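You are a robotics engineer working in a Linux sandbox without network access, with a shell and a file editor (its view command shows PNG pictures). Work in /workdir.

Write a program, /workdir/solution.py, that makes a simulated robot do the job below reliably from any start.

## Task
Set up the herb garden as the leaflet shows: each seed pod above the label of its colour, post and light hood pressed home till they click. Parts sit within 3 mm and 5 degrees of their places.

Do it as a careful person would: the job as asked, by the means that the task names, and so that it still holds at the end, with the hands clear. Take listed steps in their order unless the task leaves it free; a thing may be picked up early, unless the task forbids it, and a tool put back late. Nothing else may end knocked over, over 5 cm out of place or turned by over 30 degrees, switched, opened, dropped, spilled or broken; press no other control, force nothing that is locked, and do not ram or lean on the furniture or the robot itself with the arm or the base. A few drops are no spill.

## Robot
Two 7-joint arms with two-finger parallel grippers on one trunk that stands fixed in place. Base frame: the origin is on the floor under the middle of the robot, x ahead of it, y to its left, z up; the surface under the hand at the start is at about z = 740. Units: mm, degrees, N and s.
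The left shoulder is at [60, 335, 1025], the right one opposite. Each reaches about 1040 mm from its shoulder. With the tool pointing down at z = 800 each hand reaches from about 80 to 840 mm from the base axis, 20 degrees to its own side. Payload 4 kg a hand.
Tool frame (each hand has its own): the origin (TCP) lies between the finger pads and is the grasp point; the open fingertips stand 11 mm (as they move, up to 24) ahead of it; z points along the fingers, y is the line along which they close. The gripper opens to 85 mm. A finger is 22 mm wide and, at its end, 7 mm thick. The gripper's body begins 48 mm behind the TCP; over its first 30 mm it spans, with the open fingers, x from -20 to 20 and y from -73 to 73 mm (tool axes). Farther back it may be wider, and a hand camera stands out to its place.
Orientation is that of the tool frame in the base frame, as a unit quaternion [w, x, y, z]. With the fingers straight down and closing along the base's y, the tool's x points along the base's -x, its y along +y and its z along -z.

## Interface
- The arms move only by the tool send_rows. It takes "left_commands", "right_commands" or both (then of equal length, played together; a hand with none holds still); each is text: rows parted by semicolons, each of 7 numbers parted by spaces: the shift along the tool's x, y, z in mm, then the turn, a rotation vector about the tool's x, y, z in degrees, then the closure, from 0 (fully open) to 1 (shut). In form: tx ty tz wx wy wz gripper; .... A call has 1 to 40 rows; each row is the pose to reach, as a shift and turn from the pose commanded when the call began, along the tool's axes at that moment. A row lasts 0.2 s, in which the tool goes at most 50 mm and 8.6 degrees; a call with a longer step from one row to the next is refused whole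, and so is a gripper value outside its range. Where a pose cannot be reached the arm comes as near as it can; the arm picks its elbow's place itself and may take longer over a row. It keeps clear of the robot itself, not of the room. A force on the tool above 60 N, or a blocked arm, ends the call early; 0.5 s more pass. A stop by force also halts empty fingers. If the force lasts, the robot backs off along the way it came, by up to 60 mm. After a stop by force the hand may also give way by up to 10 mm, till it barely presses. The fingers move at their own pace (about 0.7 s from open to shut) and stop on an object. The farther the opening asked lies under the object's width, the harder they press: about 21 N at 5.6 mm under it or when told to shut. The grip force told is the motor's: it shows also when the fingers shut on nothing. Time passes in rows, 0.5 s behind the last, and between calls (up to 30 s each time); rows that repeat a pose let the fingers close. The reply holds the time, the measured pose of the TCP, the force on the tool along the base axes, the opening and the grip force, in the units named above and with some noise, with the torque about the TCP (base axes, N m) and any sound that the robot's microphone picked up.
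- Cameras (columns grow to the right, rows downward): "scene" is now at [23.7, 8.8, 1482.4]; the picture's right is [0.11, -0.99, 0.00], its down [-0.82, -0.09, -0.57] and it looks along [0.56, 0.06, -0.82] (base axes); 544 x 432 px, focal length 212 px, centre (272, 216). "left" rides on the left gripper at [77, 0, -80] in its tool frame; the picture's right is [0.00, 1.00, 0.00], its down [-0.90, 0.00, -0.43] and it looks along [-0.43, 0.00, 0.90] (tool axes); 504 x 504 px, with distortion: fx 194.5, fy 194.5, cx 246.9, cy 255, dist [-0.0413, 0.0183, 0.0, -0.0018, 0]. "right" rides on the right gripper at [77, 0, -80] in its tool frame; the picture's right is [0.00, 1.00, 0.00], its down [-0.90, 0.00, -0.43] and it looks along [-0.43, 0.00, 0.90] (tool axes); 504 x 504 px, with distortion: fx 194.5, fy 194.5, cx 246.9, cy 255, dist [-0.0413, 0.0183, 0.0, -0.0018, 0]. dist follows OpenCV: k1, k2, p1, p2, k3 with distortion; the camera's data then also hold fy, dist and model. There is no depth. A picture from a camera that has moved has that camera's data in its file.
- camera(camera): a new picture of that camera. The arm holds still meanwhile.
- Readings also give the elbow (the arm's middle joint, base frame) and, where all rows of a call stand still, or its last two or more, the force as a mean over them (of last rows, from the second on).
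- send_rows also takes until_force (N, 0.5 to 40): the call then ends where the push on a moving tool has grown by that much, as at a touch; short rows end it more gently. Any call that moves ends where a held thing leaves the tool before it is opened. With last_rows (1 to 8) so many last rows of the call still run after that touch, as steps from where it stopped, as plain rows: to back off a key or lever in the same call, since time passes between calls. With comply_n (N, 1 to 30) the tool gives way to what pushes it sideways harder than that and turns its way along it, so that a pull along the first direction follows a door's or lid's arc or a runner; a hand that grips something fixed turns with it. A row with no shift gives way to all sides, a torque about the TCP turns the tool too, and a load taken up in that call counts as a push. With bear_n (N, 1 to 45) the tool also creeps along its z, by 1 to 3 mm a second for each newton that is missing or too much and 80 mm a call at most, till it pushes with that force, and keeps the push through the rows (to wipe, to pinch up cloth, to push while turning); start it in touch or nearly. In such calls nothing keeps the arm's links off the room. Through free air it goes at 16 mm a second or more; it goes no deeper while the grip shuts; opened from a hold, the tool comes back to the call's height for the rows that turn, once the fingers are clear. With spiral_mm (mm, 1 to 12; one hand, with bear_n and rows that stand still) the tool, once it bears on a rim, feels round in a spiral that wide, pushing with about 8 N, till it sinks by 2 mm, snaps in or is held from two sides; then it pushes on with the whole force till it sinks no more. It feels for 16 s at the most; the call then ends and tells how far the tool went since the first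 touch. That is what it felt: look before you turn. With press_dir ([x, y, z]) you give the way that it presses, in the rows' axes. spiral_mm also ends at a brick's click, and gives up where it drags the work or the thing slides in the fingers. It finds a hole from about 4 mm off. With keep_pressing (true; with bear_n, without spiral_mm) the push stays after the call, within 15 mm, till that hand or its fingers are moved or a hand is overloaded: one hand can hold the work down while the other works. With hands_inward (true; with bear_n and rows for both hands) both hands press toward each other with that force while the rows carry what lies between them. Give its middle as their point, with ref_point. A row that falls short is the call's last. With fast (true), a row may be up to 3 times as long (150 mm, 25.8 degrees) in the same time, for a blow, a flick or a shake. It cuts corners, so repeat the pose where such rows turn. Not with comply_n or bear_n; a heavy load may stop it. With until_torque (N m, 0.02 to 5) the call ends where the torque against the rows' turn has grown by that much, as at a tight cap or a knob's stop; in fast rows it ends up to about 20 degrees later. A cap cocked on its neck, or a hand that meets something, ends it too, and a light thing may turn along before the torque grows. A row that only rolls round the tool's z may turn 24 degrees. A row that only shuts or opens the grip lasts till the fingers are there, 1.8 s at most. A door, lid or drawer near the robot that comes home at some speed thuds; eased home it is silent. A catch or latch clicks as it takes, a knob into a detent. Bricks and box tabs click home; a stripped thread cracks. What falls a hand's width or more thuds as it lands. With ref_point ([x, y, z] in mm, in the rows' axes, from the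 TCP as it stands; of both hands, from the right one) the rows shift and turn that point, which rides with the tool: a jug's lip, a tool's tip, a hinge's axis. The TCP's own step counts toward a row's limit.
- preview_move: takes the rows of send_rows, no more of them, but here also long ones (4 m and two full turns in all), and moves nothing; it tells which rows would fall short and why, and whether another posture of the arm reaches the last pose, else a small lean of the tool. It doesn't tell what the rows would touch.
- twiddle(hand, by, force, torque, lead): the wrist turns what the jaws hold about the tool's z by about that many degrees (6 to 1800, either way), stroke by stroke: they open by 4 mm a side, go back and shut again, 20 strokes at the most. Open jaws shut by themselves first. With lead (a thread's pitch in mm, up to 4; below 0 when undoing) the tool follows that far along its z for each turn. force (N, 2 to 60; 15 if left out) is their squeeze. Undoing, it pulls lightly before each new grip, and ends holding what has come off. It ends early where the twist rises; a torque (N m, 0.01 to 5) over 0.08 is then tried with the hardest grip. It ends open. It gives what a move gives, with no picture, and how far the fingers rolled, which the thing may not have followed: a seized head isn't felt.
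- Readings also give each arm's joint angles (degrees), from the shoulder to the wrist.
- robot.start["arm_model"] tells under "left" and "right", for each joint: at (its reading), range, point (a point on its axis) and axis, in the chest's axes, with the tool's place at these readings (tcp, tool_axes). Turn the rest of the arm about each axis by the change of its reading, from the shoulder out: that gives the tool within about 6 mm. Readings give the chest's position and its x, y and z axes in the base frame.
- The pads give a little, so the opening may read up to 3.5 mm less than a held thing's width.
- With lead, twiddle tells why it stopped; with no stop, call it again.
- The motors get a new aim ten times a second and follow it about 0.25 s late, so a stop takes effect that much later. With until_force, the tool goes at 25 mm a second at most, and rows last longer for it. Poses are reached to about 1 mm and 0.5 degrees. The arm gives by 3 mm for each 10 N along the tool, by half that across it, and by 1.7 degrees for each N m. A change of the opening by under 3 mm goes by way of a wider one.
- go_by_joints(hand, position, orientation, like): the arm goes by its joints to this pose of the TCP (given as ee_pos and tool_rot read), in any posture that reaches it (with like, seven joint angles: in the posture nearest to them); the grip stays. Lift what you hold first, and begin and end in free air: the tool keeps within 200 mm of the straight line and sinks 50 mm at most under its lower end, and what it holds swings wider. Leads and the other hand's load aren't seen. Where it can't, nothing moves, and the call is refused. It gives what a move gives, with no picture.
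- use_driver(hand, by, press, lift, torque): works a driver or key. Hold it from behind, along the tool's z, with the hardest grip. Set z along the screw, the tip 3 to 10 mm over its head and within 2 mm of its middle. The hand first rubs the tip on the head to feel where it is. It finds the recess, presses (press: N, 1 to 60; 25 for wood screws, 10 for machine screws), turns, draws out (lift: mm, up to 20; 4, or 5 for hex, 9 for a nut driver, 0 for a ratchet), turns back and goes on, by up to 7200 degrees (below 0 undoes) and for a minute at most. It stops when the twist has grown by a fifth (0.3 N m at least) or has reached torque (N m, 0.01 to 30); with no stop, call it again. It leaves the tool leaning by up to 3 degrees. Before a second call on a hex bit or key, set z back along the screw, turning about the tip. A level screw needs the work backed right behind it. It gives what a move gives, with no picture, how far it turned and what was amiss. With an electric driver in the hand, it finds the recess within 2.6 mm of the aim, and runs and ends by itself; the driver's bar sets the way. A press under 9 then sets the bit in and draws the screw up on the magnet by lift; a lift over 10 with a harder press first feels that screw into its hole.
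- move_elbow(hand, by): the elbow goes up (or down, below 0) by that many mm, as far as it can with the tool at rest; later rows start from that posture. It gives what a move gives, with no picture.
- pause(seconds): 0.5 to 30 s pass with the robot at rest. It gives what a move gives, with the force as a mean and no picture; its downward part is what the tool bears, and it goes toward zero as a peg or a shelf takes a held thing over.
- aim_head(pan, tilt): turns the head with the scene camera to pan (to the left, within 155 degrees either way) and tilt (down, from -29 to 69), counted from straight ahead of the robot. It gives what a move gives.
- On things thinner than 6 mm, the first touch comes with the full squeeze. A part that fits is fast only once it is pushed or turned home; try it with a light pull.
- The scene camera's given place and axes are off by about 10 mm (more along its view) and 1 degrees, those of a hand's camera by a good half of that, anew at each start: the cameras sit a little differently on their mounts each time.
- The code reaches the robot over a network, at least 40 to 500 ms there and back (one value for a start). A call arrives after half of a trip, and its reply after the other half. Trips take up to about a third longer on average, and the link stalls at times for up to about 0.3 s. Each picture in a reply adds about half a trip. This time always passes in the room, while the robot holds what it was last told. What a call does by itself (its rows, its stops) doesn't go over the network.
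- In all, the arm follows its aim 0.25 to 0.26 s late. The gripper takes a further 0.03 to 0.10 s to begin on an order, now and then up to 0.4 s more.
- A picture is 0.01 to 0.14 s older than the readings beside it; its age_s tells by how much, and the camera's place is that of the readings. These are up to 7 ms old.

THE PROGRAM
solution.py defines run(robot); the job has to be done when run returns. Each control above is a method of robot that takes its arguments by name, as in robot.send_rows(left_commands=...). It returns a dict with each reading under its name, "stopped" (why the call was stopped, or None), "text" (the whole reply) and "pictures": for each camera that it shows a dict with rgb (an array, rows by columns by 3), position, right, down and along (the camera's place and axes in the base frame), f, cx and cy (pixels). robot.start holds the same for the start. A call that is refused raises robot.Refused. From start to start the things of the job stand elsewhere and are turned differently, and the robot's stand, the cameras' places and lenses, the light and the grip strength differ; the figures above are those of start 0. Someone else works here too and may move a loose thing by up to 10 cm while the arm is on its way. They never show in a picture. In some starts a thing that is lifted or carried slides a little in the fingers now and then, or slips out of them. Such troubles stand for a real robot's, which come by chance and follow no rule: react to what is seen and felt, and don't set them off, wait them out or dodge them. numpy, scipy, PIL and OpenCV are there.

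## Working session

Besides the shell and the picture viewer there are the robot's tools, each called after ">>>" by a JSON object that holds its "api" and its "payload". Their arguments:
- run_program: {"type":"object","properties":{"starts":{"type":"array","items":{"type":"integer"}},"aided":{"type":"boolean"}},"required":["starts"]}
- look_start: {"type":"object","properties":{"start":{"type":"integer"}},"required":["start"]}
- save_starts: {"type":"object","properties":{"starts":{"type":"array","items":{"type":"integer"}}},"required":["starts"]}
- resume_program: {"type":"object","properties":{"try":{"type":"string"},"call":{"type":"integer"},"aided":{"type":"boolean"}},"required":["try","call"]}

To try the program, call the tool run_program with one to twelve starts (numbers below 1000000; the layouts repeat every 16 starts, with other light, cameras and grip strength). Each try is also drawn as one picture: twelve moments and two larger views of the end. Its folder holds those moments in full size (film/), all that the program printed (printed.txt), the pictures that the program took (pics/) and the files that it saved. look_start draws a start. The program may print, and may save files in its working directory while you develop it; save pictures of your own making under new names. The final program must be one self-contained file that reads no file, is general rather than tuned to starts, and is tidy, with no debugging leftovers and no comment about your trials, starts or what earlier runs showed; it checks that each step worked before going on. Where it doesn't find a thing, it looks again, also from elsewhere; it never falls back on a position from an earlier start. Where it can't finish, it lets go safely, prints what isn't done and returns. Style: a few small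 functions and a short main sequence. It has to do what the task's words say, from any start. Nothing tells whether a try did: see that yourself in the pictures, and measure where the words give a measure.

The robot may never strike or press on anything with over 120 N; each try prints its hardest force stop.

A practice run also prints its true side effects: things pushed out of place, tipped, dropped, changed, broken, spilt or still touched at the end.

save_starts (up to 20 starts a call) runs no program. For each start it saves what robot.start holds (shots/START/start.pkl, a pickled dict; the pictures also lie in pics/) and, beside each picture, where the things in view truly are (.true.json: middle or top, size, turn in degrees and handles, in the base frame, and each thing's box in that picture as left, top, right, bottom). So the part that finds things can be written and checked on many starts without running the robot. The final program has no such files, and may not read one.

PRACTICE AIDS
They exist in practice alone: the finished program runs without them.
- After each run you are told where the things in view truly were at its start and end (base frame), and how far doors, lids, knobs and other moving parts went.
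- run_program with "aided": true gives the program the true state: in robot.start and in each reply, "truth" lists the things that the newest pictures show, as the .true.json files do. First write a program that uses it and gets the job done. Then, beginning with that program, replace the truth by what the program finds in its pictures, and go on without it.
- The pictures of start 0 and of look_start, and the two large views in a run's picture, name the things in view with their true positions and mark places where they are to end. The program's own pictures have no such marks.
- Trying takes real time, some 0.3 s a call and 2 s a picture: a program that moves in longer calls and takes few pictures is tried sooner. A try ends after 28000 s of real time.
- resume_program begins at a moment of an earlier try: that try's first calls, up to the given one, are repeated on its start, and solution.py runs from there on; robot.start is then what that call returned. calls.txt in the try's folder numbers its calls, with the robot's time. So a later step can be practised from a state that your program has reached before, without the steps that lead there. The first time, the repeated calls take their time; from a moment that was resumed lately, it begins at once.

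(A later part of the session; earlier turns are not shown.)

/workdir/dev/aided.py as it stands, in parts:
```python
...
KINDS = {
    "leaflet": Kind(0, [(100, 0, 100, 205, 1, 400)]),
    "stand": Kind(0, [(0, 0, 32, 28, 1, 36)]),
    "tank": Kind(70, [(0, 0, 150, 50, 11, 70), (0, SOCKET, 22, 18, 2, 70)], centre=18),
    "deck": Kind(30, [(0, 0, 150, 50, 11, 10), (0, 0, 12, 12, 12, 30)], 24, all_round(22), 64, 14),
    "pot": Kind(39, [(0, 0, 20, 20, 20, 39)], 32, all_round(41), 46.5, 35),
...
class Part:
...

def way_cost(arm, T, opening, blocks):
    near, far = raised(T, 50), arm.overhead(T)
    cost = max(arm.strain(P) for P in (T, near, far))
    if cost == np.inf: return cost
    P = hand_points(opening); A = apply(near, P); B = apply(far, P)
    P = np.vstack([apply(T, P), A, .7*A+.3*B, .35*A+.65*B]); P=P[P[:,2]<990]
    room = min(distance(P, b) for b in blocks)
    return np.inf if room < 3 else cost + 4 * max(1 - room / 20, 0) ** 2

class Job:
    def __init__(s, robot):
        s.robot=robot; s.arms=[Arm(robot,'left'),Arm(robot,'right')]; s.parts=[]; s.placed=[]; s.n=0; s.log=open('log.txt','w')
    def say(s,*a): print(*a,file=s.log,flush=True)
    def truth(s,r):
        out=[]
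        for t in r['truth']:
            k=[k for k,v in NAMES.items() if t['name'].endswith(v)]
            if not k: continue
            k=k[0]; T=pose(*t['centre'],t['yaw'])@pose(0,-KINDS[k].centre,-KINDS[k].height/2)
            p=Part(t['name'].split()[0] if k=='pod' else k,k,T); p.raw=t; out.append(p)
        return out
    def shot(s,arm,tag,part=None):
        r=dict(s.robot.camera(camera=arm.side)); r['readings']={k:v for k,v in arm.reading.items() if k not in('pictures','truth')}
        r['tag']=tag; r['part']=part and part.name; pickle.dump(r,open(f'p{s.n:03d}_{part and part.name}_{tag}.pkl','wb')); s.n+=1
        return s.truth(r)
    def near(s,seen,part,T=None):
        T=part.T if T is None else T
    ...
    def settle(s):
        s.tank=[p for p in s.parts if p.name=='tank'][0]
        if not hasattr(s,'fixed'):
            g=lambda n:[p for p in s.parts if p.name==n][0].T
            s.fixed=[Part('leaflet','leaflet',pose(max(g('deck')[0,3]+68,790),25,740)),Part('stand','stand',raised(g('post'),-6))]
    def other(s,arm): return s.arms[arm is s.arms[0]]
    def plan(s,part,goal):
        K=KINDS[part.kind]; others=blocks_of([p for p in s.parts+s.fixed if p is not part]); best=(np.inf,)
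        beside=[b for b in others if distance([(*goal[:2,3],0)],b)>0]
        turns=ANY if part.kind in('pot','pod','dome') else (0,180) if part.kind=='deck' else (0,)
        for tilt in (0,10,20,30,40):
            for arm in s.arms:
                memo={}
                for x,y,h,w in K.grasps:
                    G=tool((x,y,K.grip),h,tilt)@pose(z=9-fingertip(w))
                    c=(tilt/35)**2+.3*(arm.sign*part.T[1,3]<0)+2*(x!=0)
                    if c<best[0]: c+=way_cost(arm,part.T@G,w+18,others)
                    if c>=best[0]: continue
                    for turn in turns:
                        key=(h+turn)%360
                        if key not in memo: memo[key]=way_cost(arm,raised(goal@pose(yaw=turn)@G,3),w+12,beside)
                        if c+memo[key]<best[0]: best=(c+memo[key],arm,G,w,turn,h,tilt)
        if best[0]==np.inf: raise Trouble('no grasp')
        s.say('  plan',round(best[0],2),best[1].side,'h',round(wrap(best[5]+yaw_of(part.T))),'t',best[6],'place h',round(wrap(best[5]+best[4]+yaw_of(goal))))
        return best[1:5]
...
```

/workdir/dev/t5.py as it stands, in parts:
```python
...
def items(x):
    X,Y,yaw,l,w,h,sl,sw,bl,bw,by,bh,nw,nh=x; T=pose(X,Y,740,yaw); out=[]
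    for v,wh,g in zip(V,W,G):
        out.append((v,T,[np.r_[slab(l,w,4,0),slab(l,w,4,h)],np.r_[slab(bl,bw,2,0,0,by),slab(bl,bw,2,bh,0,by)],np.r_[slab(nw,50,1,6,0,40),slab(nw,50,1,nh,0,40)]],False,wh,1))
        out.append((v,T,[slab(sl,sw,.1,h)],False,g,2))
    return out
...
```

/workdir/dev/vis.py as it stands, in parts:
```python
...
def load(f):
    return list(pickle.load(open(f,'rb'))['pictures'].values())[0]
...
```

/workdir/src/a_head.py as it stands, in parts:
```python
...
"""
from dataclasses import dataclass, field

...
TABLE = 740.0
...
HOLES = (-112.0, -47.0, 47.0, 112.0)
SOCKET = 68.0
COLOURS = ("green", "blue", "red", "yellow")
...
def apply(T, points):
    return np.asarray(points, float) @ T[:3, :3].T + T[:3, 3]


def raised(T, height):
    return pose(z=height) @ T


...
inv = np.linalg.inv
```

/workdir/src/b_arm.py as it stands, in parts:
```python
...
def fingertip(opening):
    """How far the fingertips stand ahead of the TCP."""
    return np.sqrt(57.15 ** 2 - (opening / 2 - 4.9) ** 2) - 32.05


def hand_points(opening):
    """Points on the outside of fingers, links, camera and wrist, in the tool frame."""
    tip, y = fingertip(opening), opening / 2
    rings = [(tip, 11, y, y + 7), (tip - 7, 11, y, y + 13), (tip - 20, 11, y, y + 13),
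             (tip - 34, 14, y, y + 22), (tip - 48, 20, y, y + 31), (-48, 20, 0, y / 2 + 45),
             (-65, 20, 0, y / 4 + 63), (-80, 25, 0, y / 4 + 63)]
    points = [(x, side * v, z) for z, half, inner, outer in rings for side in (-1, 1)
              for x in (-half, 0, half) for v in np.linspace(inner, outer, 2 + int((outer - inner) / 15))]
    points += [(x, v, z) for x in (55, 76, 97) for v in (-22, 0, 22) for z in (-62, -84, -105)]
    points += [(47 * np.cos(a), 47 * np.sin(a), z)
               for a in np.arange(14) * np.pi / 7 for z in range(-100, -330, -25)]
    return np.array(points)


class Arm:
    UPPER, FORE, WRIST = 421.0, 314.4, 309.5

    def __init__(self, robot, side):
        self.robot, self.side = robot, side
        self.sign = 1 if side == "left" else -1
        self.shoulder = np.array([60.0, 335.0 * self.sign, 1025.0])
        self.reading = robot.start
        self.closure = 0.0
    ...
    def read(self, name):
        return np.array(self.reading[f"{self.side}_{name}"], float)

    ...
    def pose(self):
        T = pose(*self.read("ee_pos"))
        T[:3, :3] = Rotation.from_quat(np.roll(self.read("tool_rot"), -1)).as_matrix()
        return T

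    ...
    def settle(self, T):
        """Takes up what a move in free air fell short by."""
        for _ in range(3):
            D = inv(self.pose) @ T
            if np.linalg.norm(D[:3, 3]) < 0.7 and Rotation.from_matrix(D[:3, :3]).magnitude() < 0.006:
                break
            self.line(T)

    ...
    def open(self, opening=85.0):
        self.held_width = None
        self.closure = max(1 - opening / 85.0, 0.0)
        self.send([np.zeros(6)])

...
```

View /workdir/dev/a.png

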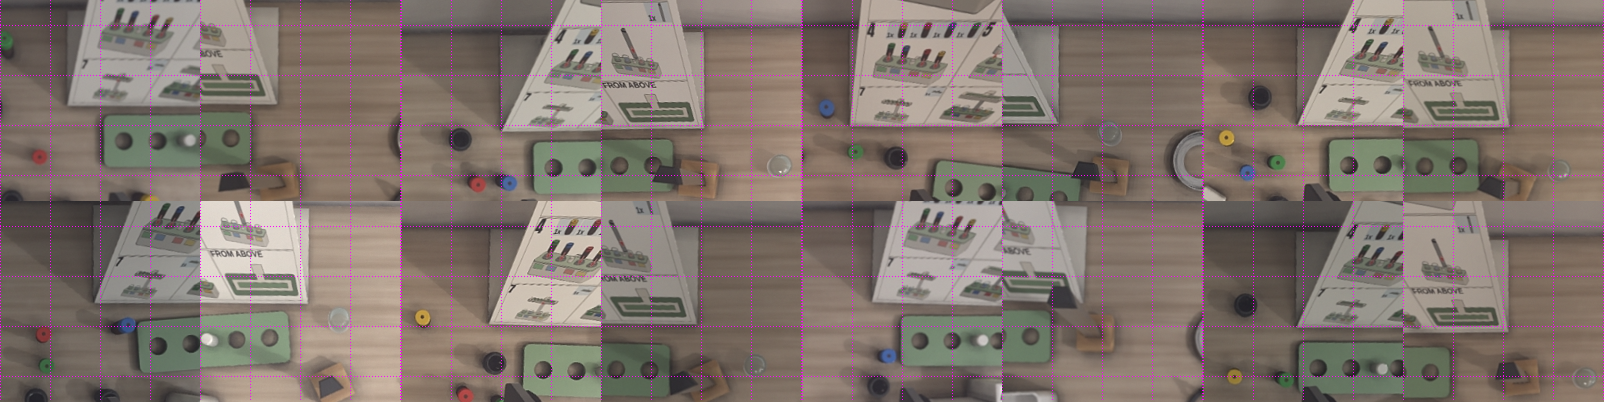

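```bash
cd /workdir; cat > src/c_view.py <<'E'

# ---------------------------------------------------------------- pictures

class View:
    """One picture of a hand camera."""

    def __init__(self, arm, picture):
        self.arm, self.picture, self.tool = arm, picture, arm.pose
        u, _, v = np.linalg.svd(np.c_[picture["right"], picture["down"], picture["along"]])
        self.mount = pose(*picture["position"])
        self.mount[:3, :3] = u @ v
        self.rgb = np.asarray(picture["rgb"], np.float32) + 1
        self.fingers = [apply(self.tool, piece) for piece in finger_pieces(arm.opening)]

    @property
    def frame(self):
        return self.mount @ pose(*self.arm.camera_fix)

    def project(self, points):
        lens = self.picture
        k1, k2, p1, p2, k3 = lens["dist"]
        q = apply(inv(self.frame), points)
        x, y = (np.clip(q[..., i] / np.maximum(q[..., 2], 1e-3), -4, 4) for i in (0, 1))
        r = x * x + y * y
        g = 1 + r * (k1 + r * (k2 + r * k3))
        return np.stack([lens["f"] * (x * g + 2 * p1 * x * y + p2 * (r + 2 * x * x)) + lens["cx"] - 0.5,
                         lens["fy"] * (y * g + p1 * (r + 2 * y * y) + 2 * p2 * x * y) + lens["cy"] - 0.5], -1)

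    def cover(self, pieces, margin):
        """Mask of the pixels on or near these convex pieces."""
        mask = np.zeros(self.rgb.shape[:2], np.uint8)
        for piece in pieces:
            cv2.fillConvexPoly(mask, cv2.convexHull(np.round(self.project(piece)).astype(np.int32)), 1)
        return cv2.dilate(mask, np.ones((2 * margin + 1,) * 2, np.uint8)) > 0
E
python3 - <<'E'
s=open('/workdir/src/b_arm.py').read()
a=s.index('def hand_points'); b=s.index('class Arm')
s=s[:a]+'''def finger_pieces(opening):
    """Fingers, their links and the palm as convex pieces in the tool frame."""
    tip, y = fingertip(opening), opening / 2
    cuts = [(tip, 11, y, y + 7), (tip - 7, 11, y, y + 13), (tip - 32, 12, y, y + 13),
            (tip - 37, 20, y - 2, y + 31), (-62, 20, 6, y / 4 + 63), (-80, 20, 6, y / 4 + 63)]
    rings = [np.array([(x, v, z) for x in (-half, half) for v in (inner, outer)])
             for z, half, inner, outer in cuts]
    pieces = [np.vstack(pair) * [1, side, 1] for pair in zip(rings, rings[1:]) for side in (-1, 1)]
    return pieces + [np.array([(x, v, z) for x in (-28, 28) for v in (-32, 32) for z in (-56, -80)])]


def hand_points(opening):
    """Points on fingers, camera and wrist, in the tool frame."""
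    points = [(a + b) / 2 for piece in finger_pieces(opening) for i, a in enumerate(piece) for b in piece[i:]]
    points += [(x, v, z) for x in (55, 76, 97) for v in (-22, 0, 22) for z in (-62, -84, -105)]
    points += [(47 * np.cos(a), 47 * np.sin(a), z)
               for a in np.arange(14) * np.pi / 7 for z in range(-100, -330, -25)]
    return np.unique(np.round(points), axis=0)


'''+s[b:]
open('/workdir/src/b_arm.py','w').write(s)
E
cat > dev/common.py <<'E'
import pickle,glob,sys,json,time,os
for f in sorted(glob.glob('/workdir/src/[a-y]_*.py')): exec(compile(open(f).read(),f,'exec'))
class Rb: pass
def arms_for(start):
    rb=Rb(); rb.start=start; return {s:Arm(rb,s) for s in('left','right')}
def view_of(r,arms):
    side,pic=list(r['pictures'].items())[0]; a=arms[side]
    if 'readings' in r: a.reading=r['readings']
    return View(a,pic)
def survey(s):
    L=pickle.load(open(f'/workdir/runs/010_start{s}/survey.pkl','rb')); arms=arms_for(pickle.load(open(f'/workdir/shots/{s}/start.pkl','rb')))
    tr={}
    for r in L:
        for t in r['truth']: tr[t['name'],tuple(t['centre'])]=t
    return arms,[view_of(r,arms) for r in L[:9]],list(tr.values())
def sheet(ims,f,cols):
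    h=max(i.shape[0] for i in ims); w=max(i.shape[1] for i in ims); W=np.zeros((h*((len(ims)+cols-1)//cols),w*cols,3),np.uint8)
    for i,m in enumerate(ims):
        m=np.clip(m,0,255); W[i//cols*h:i//cols*h+m.shape[0],i%cols*w:i%cols*w+m.shape[1]]=m if m.ndim==3 else m[...,None]
    cv2.imwrite('/workdir/dev/'+f,W[...,::-1])
E
cat > dev/t9.py <<'E'
from common import *
arms=arms_for(None); arms['left'].camera_fix=np.array([.06,-1.8,-5.9,.34,-.43,-.25]); arms['right'].camera_fix=np.array([1.5,-1.8,2.3,-.69,.24,-.25])
ims=[]
for f in('005_start0/cL0','006_start0/pot0_0','006_start0/pod0_2','006_start0/post_2'):
    v=view_of(pickle.load(open(f'/workdir/runs/{f}.pkl','rb')),arms); m=v.cover(v.fingers,0); im=v.rgb*1.5; im[m,2]+=60; ims.append(im)
for s,i in((3,6),(8,6),(8,3),(12,2)):
    arms,V,tr=survey(s); v=V[i]; L=np.log(cv2.GaussianBlur(v.rgb,(0,0),1)); a=L[...,1]-L[...,0]; b=L[...,2]-L[...,0]
    a-=np.median(a[150:290]); b-=np.median(b[150:290]); ims.append(np.dstack([128+0*a,128+a*800,128+b*800]))
sheet(ims,'a.png',4); print(len(hand_points(50)))
E
cd dev; python3 t9.py
```

```text
418
```

View /workdir/dev/a.png

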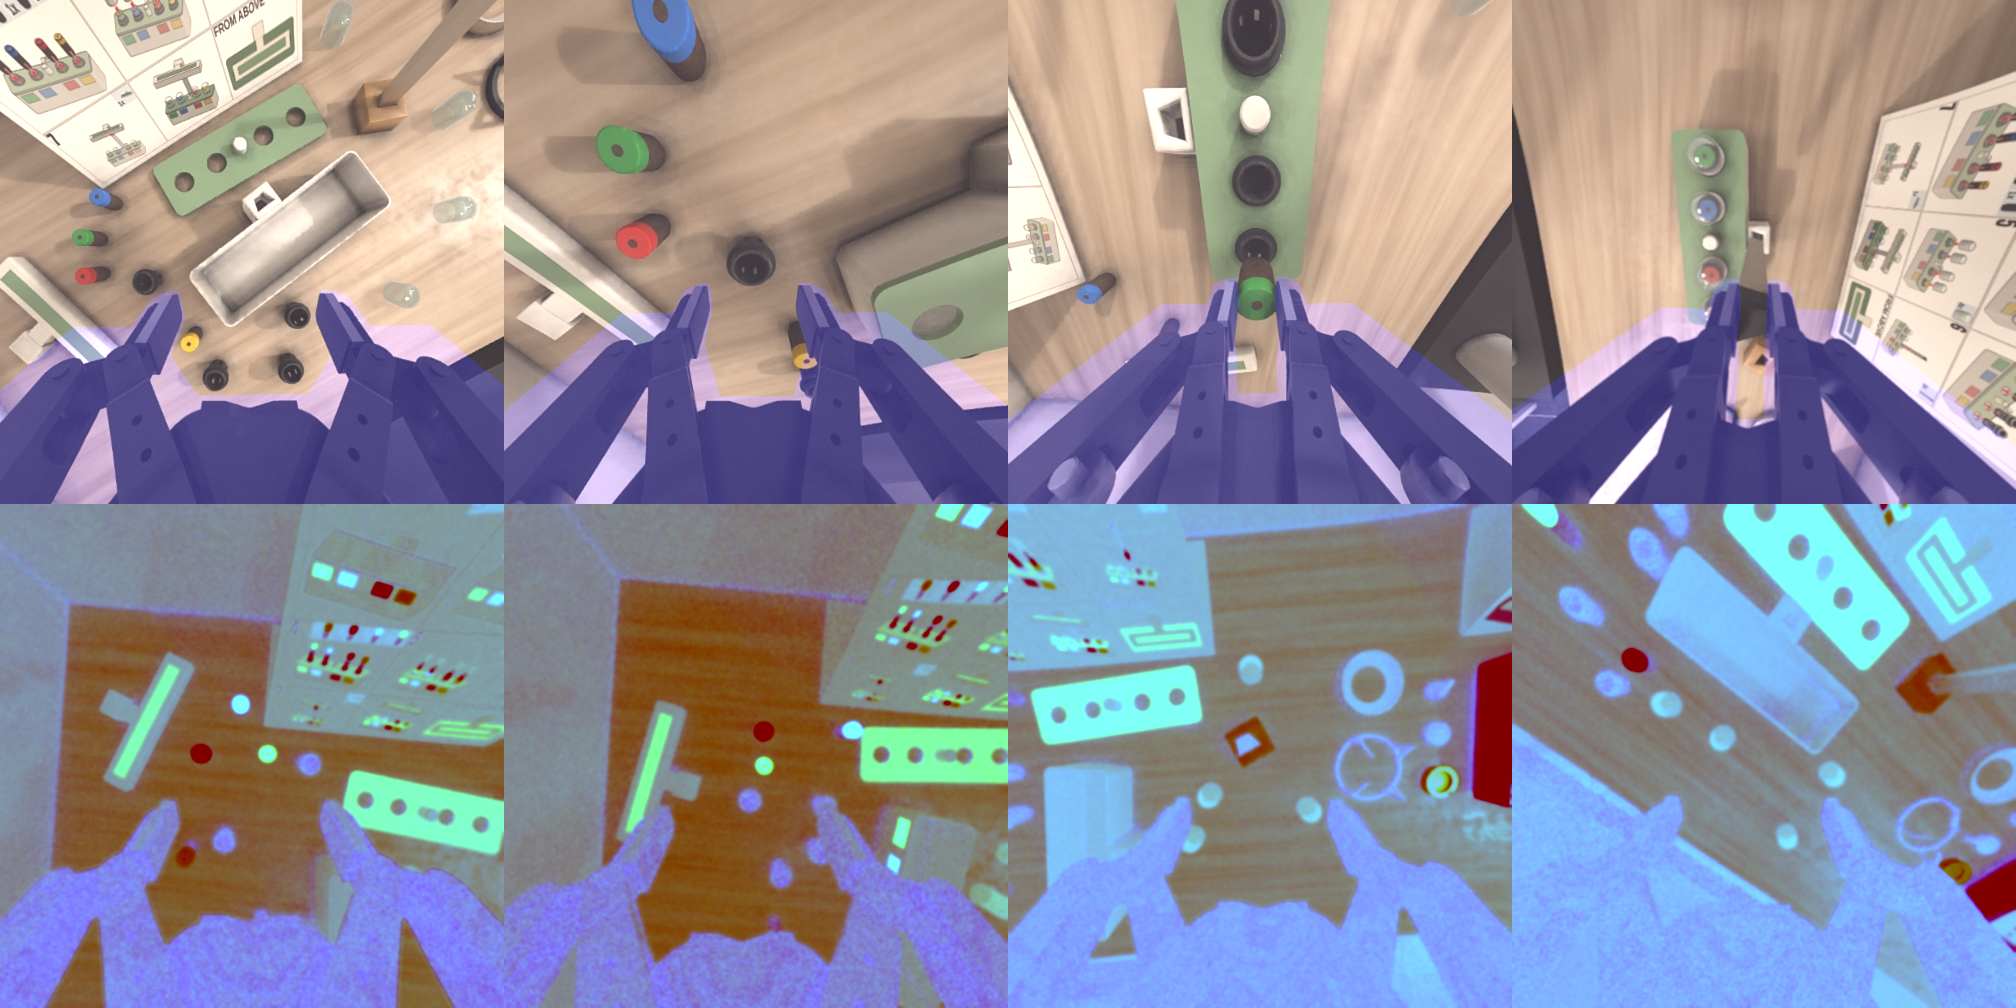

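```bash
cd /workdir; cat >> src/c_view.py <<'E'

    def lookup(self, image, points):
        """The picture's values where these points show, and whether they are in sight."""
        uv = self.project(points)
        at = np.moveaxis(uv[..., ::-1], -1, 0)
        return map_coordinates(image, at, order=1), map_coordinates(self.open, at, order=0)

    @cached_property
    def open(self):
        return ~self.cover(self.fingers, 3)

    @cached_property
    def logs(self):
        r, g, b = np.log(cv2.GaussianBlur(self.rgb, (0, 0), 0.8)).transpose(2, 0, 1)
        return np.stack([g - r, b - r, (r + g + b) / 3])

    @cached_property
    def tint(self):
        """Log of green over red, blue over red and brightness, all 0 on the bare table."""
        return self.logs - self.arm.wood[:, None, None]


def grid(xs, ys, zs):
    return np.stack(np.meshgrid(xs, ys, zs, indexing="ij"), -1).squeeze()


def wood_colour(views):
    """The commonest colour on the table."""
    table = grid(np.arange(320, 780, 8), np.arange(-400, 600, 8), [TABLE])
    samples = np.hstack([[value[seen] for value, seen in (view.lookup(layer, table) for layer in view.logs)]
                         for view in views])
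    colour = np.percentile(samples, 35, axis=1)
    for _ in range(4):
        colour = np.median(samples[:, (abs(samples[:2].T - colour[:2]) < 0.05).all(1)], axis=1)
    return colour


class Clutter:
    """Room taken by things that are not part of the job: leaflets, walls, other kits."""
    LOW, STEP = np.array([420.0, -600.0, TABLE + 8]), 8.0

    def __init__(self, views, known):
        cells = self.LOW + self.STEP * grid(range(85), range(175), range(14))
        votes, free = np.zeros(cells.shape[:3]), np.zeros(cells.shape[:3], bool)
        for view in views:
            a, b, _ = view.tint
            other = cv2.dilate(((abs(a) > 0.045) | (abs(b) > 0.075)).astype(np.uint8), np.ones((3, 3))) > 0
            taken, seen = view.lookup(1.0 * (other & ~view.cover(known, 7)), cells)
            votes += seen
            free |= seen & (taken < 0.5)
        self.taken = ~free & (votes > 0)
        self.taken = np.logical_and.accumulate(maximum_filter(self.taken, (3, 3, 1)), axis=2) & self.taken
        self.room = distance_transform_edt(~self.taken, self.STEP)

    def distance(self, points):
        at = (points - self.LOW) / self.STEP
        return map_coordinates(self.room, np.c_[at[:, :2], at[:, 2].clip(0, 13)].T, order=1, cval=99).min()
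E
sed -i 's/from scipy.ndimage import .*/from scipy.ndimage import distance_transform_edt, gaussian_filter1d, map_coordinates, maximum_filter/; s/^from dataclasses import dataclass, field/from dataclasses import dataclass, field\nfrom functools import cached_property/' src/a_head.py
python3 - <<'E'
s=open('/workdir/dev/aided.py').read()
s=s.replace("def way_cost(arm, T, opening, blocks):","""def solids(parts):
    return [apply(p.T,[(x+i*hx,y+j*hy,z) for i in(-1,1) for j in (-1,1) for z in(0,top)]) if r<hx else apply(p.T,[(x+r*np.cos(a),y+r*np.sin(a),z) for a in np.arange(12)*np.pi/6 for z in(0,top)]) for p in parts for x,y,hx,hy,r,top in KINDS[p.kind].blocks]
HP={}
def way_cost(arm, T, opening, blocks, clutter):""")
s=s.replace("P = hand_points(opening); A","P = HP[opening] if opening in HP else HP.setdefault(opening,hand_points(opening)); A")
s=s.replace("room = min(distance(P, b) for b in blocks)","room = min([distance(P, b) for b in blocks]+[clutter.distance(P)-2])")
s=s.replace("w+18,others)","w+18,others,s.clutter)").replace("w+12,beside)","w+12,beside,s.clutter)").replace("for tilt in (0,10,20,30,40)","for tilt in (0,5,10,20,30,40)")
s=s.replace("s.fixed=[Part('leaflet','leaflet',pose(max(g('deck')[0,3]+68,790),25,740)),Part('stand','stand',raised(g('post'),-6))]","""s.fixed=[Part('stand','stand',raised(g('post'),-6))]
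            for a in s.arms: a.wood=wood_colour([v for v in s.views if v.arm is a])
            s.clutter=Clutter(s.views,solids(s.parts+s.fixed))""")
s=s.replace("s.n=0; s.log","s.n=0; s.views=[View(a,robot.start['pictures'][a.side]) for a in s.arms]; s.log")
s=s.replace("        return s.truth(r)\n","        if tag=='survey': s.views.append(View(arm,r['pictures'][arm.side]))\n        return s.truth(r)\n")
open('/workdir/dev/aided.py','w').write(s)
E
cat src/a_head.py src/b_arm.py src/c_view.py dev/aided.py > solution.py
cat > dev/t8.py <<'E'
from common import *
exec(open('aided.py').read())
ims=[]
for s in (1,2,3,4,8,10,12,15):
    arms,V,tr=survey(s); J=Job(arms['left'].robot); J.arms=list(arms.values()); J.views=V;  J.say=lambda *a:out.append(f'{a[1]:.1f}{a[2][0]} {a[4]},{a[6]},{a[8]}')
    J.parts=J.truth({'truth':tr}); t0=time.time(); J.settle(); out=[]; t1=time.time()
    ims.append(J.clutter.taken.sum(2)[::-1,::-1].repeat(2,0).repeat(2,1)*15.+40*J.clutter.taken.any(2)[::-1,::-1].repeat(2,0).repeat(2,1))
    for name,where in [('deck',(0,0))]+[('pot',(u,0)) for u in HOLES]+[(c,(u,0)) for c,u in zip(COLOURS,HOLES)]+[('dome',(u,0)) for u in HOLES]+[('post',(0,SOCKET)),('hood',(0,0))]:
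        part=min([p for p in J.parts if p.name==name and p.T[2,3]<750],key=lambda p:p.T[0,3]); g=J.tank.T@pose(*where,KINDS[part.kind].seat)
        try: J.plan(part,g)
        except Trouble: out.append('XXX'+name)
        part.T=g
    print(s,round(t1-t0,1),round(time.time()-t1),' | '.join(out))
sheet(ims,'a.png',4)
E
cd dev; python3 t8.py
```

```text
1 0.3 3 0.9l -60,20,29 | 0.0l -17,0,-46 | 0.0l -12,0,-16 | 0.1l -35,0,-16 | 0.6l 2,20,-1 | 2.4l 3,40,29 | 0.0l -20,0,-16 | 0.1l -3,10,-16 | 0.0l -26,5,-31 | 0.2r 19,0,44 | 0.4l -91,0,-16 | 0.0r 18,0,14 | 0.1r 81,5,29 | 0.5r -82,0,-1 | 0.7l -85,0,-91
2 0.2 2 0.6l -60,10,10 | 0.0l -27,0,-50 | 0.0l -5,0,-35 | 0.0l -2,0,-35 | 0.3l -5,5,-35 | 0.0l -19,0,-50 | 0.1l -60,5,-35 | 0.0l -1,5,-35 | 0.4r 67,10,25 | 0.0r 10,0,25 | 0.2r -64,0,-5 | 0.0r 3,0,-5 | 0.1r -31,5,10 | 0.7r 83,5,160 | 2.6l -53,0,-110
3 0.2 4 0.2r 8,10,111 | 0.6r 47,10,66 | 0.2l 44,0,-9 | 0.0l -24,0,-9 | 1.4l 24,30,21 | 3.1l -33,40,51 | 4.7l -40,40,21 | 0.1l 1,10,-9 | 0.0l 3,0,-24 | 0.0r 16,0,51 | 0.0l -33,0,-9 | 0.0r 22,0,21 | 0.7r 35,5,36 | 0.6r -97,0,6 | 2.2l 67,20,96
4 0.2 3 0.6r 61,10,82 | 0.1l 23,0,-38 | 0.0l -2,0,-53 | 0.0l -3,0,-53 | 1.3l -34,30,-83 | 0.4l -82,0,-38 | 0.0l -7,5,-53 | 0.0l -30,5,-53 | 0.2l -4,5,-53 | 0.1r 53,0,67 | 0.1r 1,0,97 | 0.1r 19,0,97 | 0.2r -31,5,82 | 0.2r 67,0,112 | 1.1l 58,20,22
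8 0.2 3 1.0r 4,30,82 | 0.0l -7,5,-23 | 0.0l -12,0,-23 | 0.0l -8,0,-23 | 0.0l -7,0,-38 | 0.1l 3,5,-23 | 2.6r 9,40,-8 | 0.3l -2,5,-23 | 0.0l -12,0,-38 | 0.1r 27,5,37 | 0.1r -45,0,7 | 0.0r 18,0,7 | 0.5r 2,10,22 | 0.3r 115,0,-8 | 0.8l -103,0,-98
10 0.2 3 0.5l -46,20,-87 | 0.4r 82,10,48 | 0.1l -4,0,33 | 0.2l 47,0,33 | 0.6l -71,0,-102 | 0.0l -19,0,3 | 0.2l -16,0,33 | 0.1l 1,0,-117 | 0.4l 6,10,-87 | 0.3r 81,5,48 | 0.0r 18,0,48 | 0.1r 74,0,48 | 0.1r -30,5,33 | 0.3r 114,0,48 | 0.8l 138,0,-42
12 0.2 3 0.7l 0,20,3 | 0.0l -17,0,-12 | 0.1l -12,0,-72 | 1.2l 51,0,-72 | 0.2l 19,10,-57 | 0.0l 4,0,-42 | 0.3l -47,5,-72 | 0.1l 20,5,-72 | 0.3l -1,10,-42 | 0.3l -58,5,-42 | 0.1l -29,0,-72 | 0.1l -40,5,-57 | 0.1r 24,5,63 | 2.3r 17,20,21 | 1.8l 96,30,3
15 0.2 3 0.8l -60,20,-129 | 0.1l -30,0,-54 | 0.2l -9,0,6 | 0.1l -22,5,6 | 0.6l -16,20,-9 | 0.1l 2,5,-24 | 0.3l -27,0,6 | 0.1l -8,5,6 | 0.1l 6,10,-24 | 0.5r -9,0,21 | 0.1r 9,0,21 | 0.1r 44,0,21 | 0.0r -11,5,21 | 0.5r -85,0,21 | 0.5l -38,0,-69
```

View /workdir/dev/a.png

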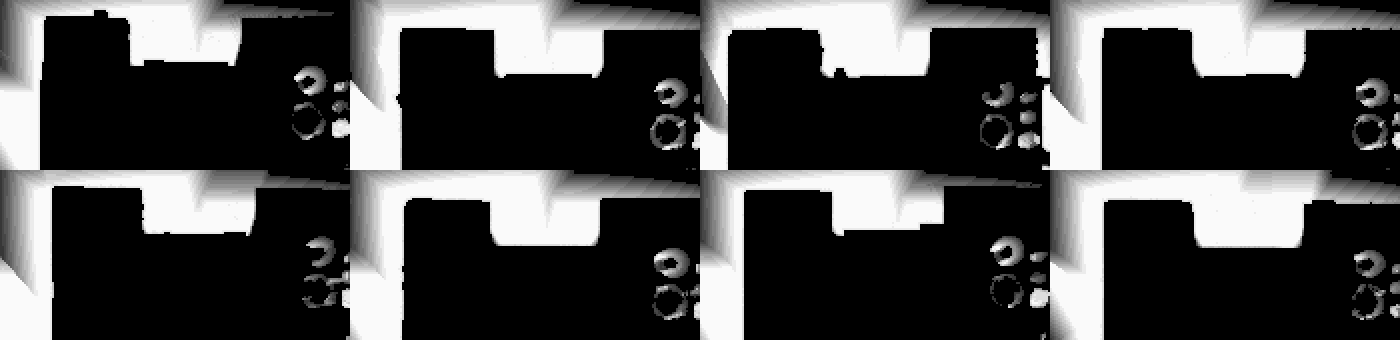

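>>> {"api": "run_program", "payload": {"starts": [17,19,23,24], "aided": true}}

```text
start 17: the program ran to its end; ended at 689 s after 444 calls; force stops 0; side effects: none; picture: runs/011_start17/film.png
truly, at the start (base frame, mm): herb garden tank middle [466.0, 40.0, 775.0], turned -1.0 degrees; planting deck middle [773.0, 50.0, 755.0], turned -90.0 degrees; net pot middle [837.0, 417.0, 759.0], turned -178.0 degrees; green seed pod middle [952.0, 389.0, 763.0], turned 78.0 degrees; sprouting dome middle [616.0, -79.0, 758.0], turned 171.0 degrees; net pot middle [640.0, 274.0, 759.0], turned 63.0 degrees; blue seed pod middle [589.0, 156.0, 763.0], turned -5.0 degrees; sprouting dome middle [399.0, -220.0, 758.0], turned -71.0 degrees; net pot middle [487.0, 258.0, 759.0], turned 88.0 degrees; red seed pod middle [742.0, 326.0, 763.0], turned 162.0 degrees; sprouting dome middle [515.0, -77.0, 758.0], turned -151.0 degrees; net pot middle [660.0, 378.0, 759.0], turned -80.0 degrees; yellow seed pod middle [661.0, 132.0, 763.0], turned -11.0 degrees; sprouting dome middle [567.0, -238.0, 758.0], turned 153.0 degrees; lamp post middle [688.0, -159.0, 831.0], turned -82.0 degrees; grow light hood middle [656.0, 491.0, 752.0], turned 5.0 degrees
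truly, at the end (base frame, mm): herb garden tank middle [464.0, 46.0, 775.0], turned 2.0 degrees; planting deck middle [464.0, 29.0, 819.0], turned 2.0 degrees; green seed pod middle [352.0, 26.0, 814.0], turned 110.0 degrees; sprouting dome middle [352.0, 26.0, 836.0], turned -43.0 degrees; net pot middle [352.0, 26.0, 806.0], turned 58.0 degrees; lamp post middle [462.0, 96.0, 855.0], turned 2.0 degrees; grow light hood middle [464.0, 59.0, 936.0], turned 2.0 degrees; pan support middle [618.0, -435.0, 765.0], turned 80.0 degrees; large burner crown middle [583.0, -565.0, 750.0], turned -55.0 degrees

start 19: the program ran to its end; ended at 760 s after 452 calls; force stops 0; side effects: none; picture: runs/011_start19/film.png
truly, at the start (base frame, mm): herb garden tank middle [416.0, 145.0, 775.0], turned 6.0 degrees; planting deck middle [661.0, -3.0, 755.0], turned -97.0 degrees; net pot middle [584.0, 363.0, 759.0], turned 156.0 degrees; green seed pod middle [744.0, 303.0, 763.0], turned 42.0 degrees; sprouting dome middle [774.0, -214.0, 758.0], turned -25.0 degrees; net pot middle [367.0, 352.0, 759.0], turned 152.0 degrees; blue seed pod middle [822.0, 355.0, 763.0], turned -115.0 degrees; sprouting dome middle [571.0, -201.0, 758.0], turned 172.0 degrees; net pot middle [429.0, 280.0, 759.0], turned 59.0 degrees; red seed pod middle [734.0, 413.0, 763.0], turned -104.0 degrees; sprouting dome middle [533.0, 0.0, 758.0], turned 132.0 degrees; net pot middle [733.0, 226.0, 759.0], turned 159.0 degrees; yellow seed pod middle [556.0, 426.0, 763.0], turned 138.0 degrees; sprouting dome middle [500.0, -211.0, 758.0], turned -104.0 degrees; lamp post middle [693.0, -215.0, 831.0], turned -97.0 degrees; grow light hood middle [795.0, 549.0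, 752.0], turned -23.0 degrees
truly, at the end (base frame, mm): herb garden tank middle [404.0, 148.0, 775.0], turned 6.0 degrees; planting deck middle [406.0, 129.0, 819.0], turned 6.0 degrees; net pot middle [518.0, 142.0, 806.0], turned 151.0 degrees; sprouting dome middle [522.0, 149.0, 840.0], turned -43.0 degrees; net pot middle [360.0, 124.0, 806.0], turned 121.0 degrees; blue seed pod middle [360.0, 124.0, 814.0], turned -24.0 degrees; sprouting dome middle [452.0, 134.0, 836.0], turned -141.0 degrees; net pot middle [452.0, 134.0, 806.0], turned 6.0 degrees; red seed pod middle [451.0, 134.0, 814.0], turned -108.0 degrees; sprouting dome middle [361.0, 124.0, 836.0], turned 156.0 degrees; net pot middle [733.0, 226.0, 759.0], turned 159.0 degrees; yellow seed pod middle [518.0, 143.0, 815.0], turned 103.0 degrees; sprouting dome middle [296.0, 119.0, 833.0], turned -69.0 degrees; lamp post middle [399.0, 197.0, 855.0], turned 6.0 degrees; grow light hood middle [403.0, 160.0, 936.0], turned 6.0 degrees; pan support middle [568.0, -385.0, 765.0], turned 80.0 degrees

start 23: the program ran to its end; ended at 730 s after 416 calls; force stops 0; side effects: none; picture: runs/011_start23/film.png
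truly, at the start (base frame, mm): herb garden tank middle [566.0, -50.0, 775.0], turned -90.0 degrees; planting deck middle [710.0, -41.0, 755.0], turned -89.0 degrees; net pot middle [449.0, 132.0, 759.0], turned 169.0 degrees; green seed pod middle [667.0, 169.0, 763.0], turned -52.0 degrees; sprouting dome middle [440.0, -178.0, 758.0], turned -130.0 degrees; net pot middle [742.0, 223.0, 759.0], turned -104.0 degrees; blue seed pod middle [665.0, 281.0, 763.0], turned 116.0 degrees; sprouting dome middle [416.0, -43.0, 758.0], turned -171.0 degrees; net pot middle [388.0, 27.0, 759.0], turned 77.0 degrees; red seed pod middle [759.0, 295.0, 763.0], turned -178.0 degrees; sprouting dome middle [650.0, -341.0, 758.0], turned -145.0 degrees; net pot middle [413.0, 227.0, 759.0], turned -125.0 degrees; yellow seed pod middle [565.0, 282.0, 763.0], turned -27.0 degrees; sprouting dome middle [421.0, -308.0, 758.0], turned 2.0 degrees; lamp post middle [779.0, -305.0, 831.0], turned -77.0 degrees; grow light hood middle [637.0, 400.0, 752.0], turned -8.0 degrees
truly, at the end (base frame, mm): herb garden tank middle [567.0, -50.0, 775.0], turned -90.0 degrees; planting deck middle [549.0, -49.0, 819.0], turned 90.0 degrees; net pot middle [549.0, -97.0, 806.0], turned 107.0 degrees; green seed pod middle [550.0, 63.0, 814.0], turned -77.0 degrees; sprouting dome middle [549.0, -98.0, 836.0], turned -169.0 degrees; net pot middle [550.0, -162.0, 806.0], turned 178.0 degrees; blue seed pod middle [549.0, -1.0, 814.0], turned 48.0 degrees; sprouting dome middle [550.0, 62.0, 836.0], turned -165.0 degrees; net pot middle [549.0, 62.0, 806.0], turned 93.0 degrees; red seed pod middle [548.0, -98.0, 814.0], turned 162.0 degrees; sprouting dome middle [549.0, -163.0, 836.0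], turned -90.0 degrees; net pot middle [549.0, -1.0, 806.0], turned -177.0 degrees; yellow seed pod middle [550.0, -163.0, 814.0], turned -101.0 degrees; sprouting dome middle [548.0, -1.0, 836.0], turned 75.0 degrees; lamp post middle [617.0, -50.0, 855.0], turned -91.0 degrees; grow light hood middle [579.0, -50.0, 936.0], turned -90.0 degrees

start 24: the program ran to its end; ended at 622 s after 390 calls; force stops 0; side effects: none; picture: runs/011_start24/film.png
truly, at the start (base frame, mm): herb garden tank middle [512.0, 18.0, 775.0], turned 172.0 degrees; planting deck middle [768.0, -25.0, 755.0], turned -86.0 degrees; net pot middle [531.0, 259.0, 759.0], turned 173.0 degrees; green seed pod middle [725.0, 306.0, 763.0], turned 18.0 degrees; sprouting dome middle [549.0, -364.0, 758.0], turned 135.0 degrees; net pot middle [579.0, 194.0, 759.0], turned 153.0 degrees; blue seed pod middle [796.0, 164.0, 763.0], turned -81.0 degrees; sprouting dome middle [810.0, -274.0, 758.0], turned 2.0 degrees; net pot middle [660.0, 193.0, 759.0], turned -173.0 degrees; red seed pod middle [781.0, 311.0, 763.0], turned -47.0 degrees; sprouting dome middle [508.0, -138.0, 758.0], turned -168.0 degrees; net pot middle [662.0, 325.0, 759.0], turned 83.0 degrees; yellow seed pod middle [424.0, 258.0, 763.0], turned 123.0 degrees; sprouting dome middle [591.0, -180.0, 758.0], turned 48.0 degrees; lamp post middle [684.0, -262.0, 831.0], turned -65.0 degrees; grow light hood middle [685.0, 476.0, 752.0], turned 167.0 degrees
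truly, at the end (base frame, mm): herb garden tank middle [512.0, 18.0, 775.0], turned 172.0 degrees; planting deck middle [514.0, 35.0, 819.0], turned 172.0 degrees; net pot middle [625.0, 20.0, 806.0], turned 156.0 degrees; green seed pod middle [626.0, 20.0, 814.0], turned -11.0 degrees; sprouting dome middle [562.0, 30.0, 836.0], turned 142.0 degrees; net pot middle [561.0, 29.0, 806.0], turned 145.0 degrees; blue seed pod middle [561.0, 29.0, 814.0], turned -110.0 degrees; sprouting dome middle [404.0, 52.0, 836.0], turned 22.0 degrees; net pot middle [468.0, 42.0, 806.0], turned 171.0 degrees; red seed pod middle [468.0, 41.0, 814.0], turned -68.0 degrees; sprouting dome middle [626.0, 20.0, 836.0], turned -159.0 degrees; net pot middle [404.0, 52.0, 806.0], turned 52.0 degrees; yellow seed pod middle [404.0, 52.0, 814.0], turned 98.0 degrees; sprouting dome middle [468.0, 42.0, 836.0], turned 37.0 degrees; lamp post middle [505.0, -31.0, 855.0], turned 172.0 degrees; grow light hood middle [510.0, 6.0, 936.0], turned 172.0 degrees
```

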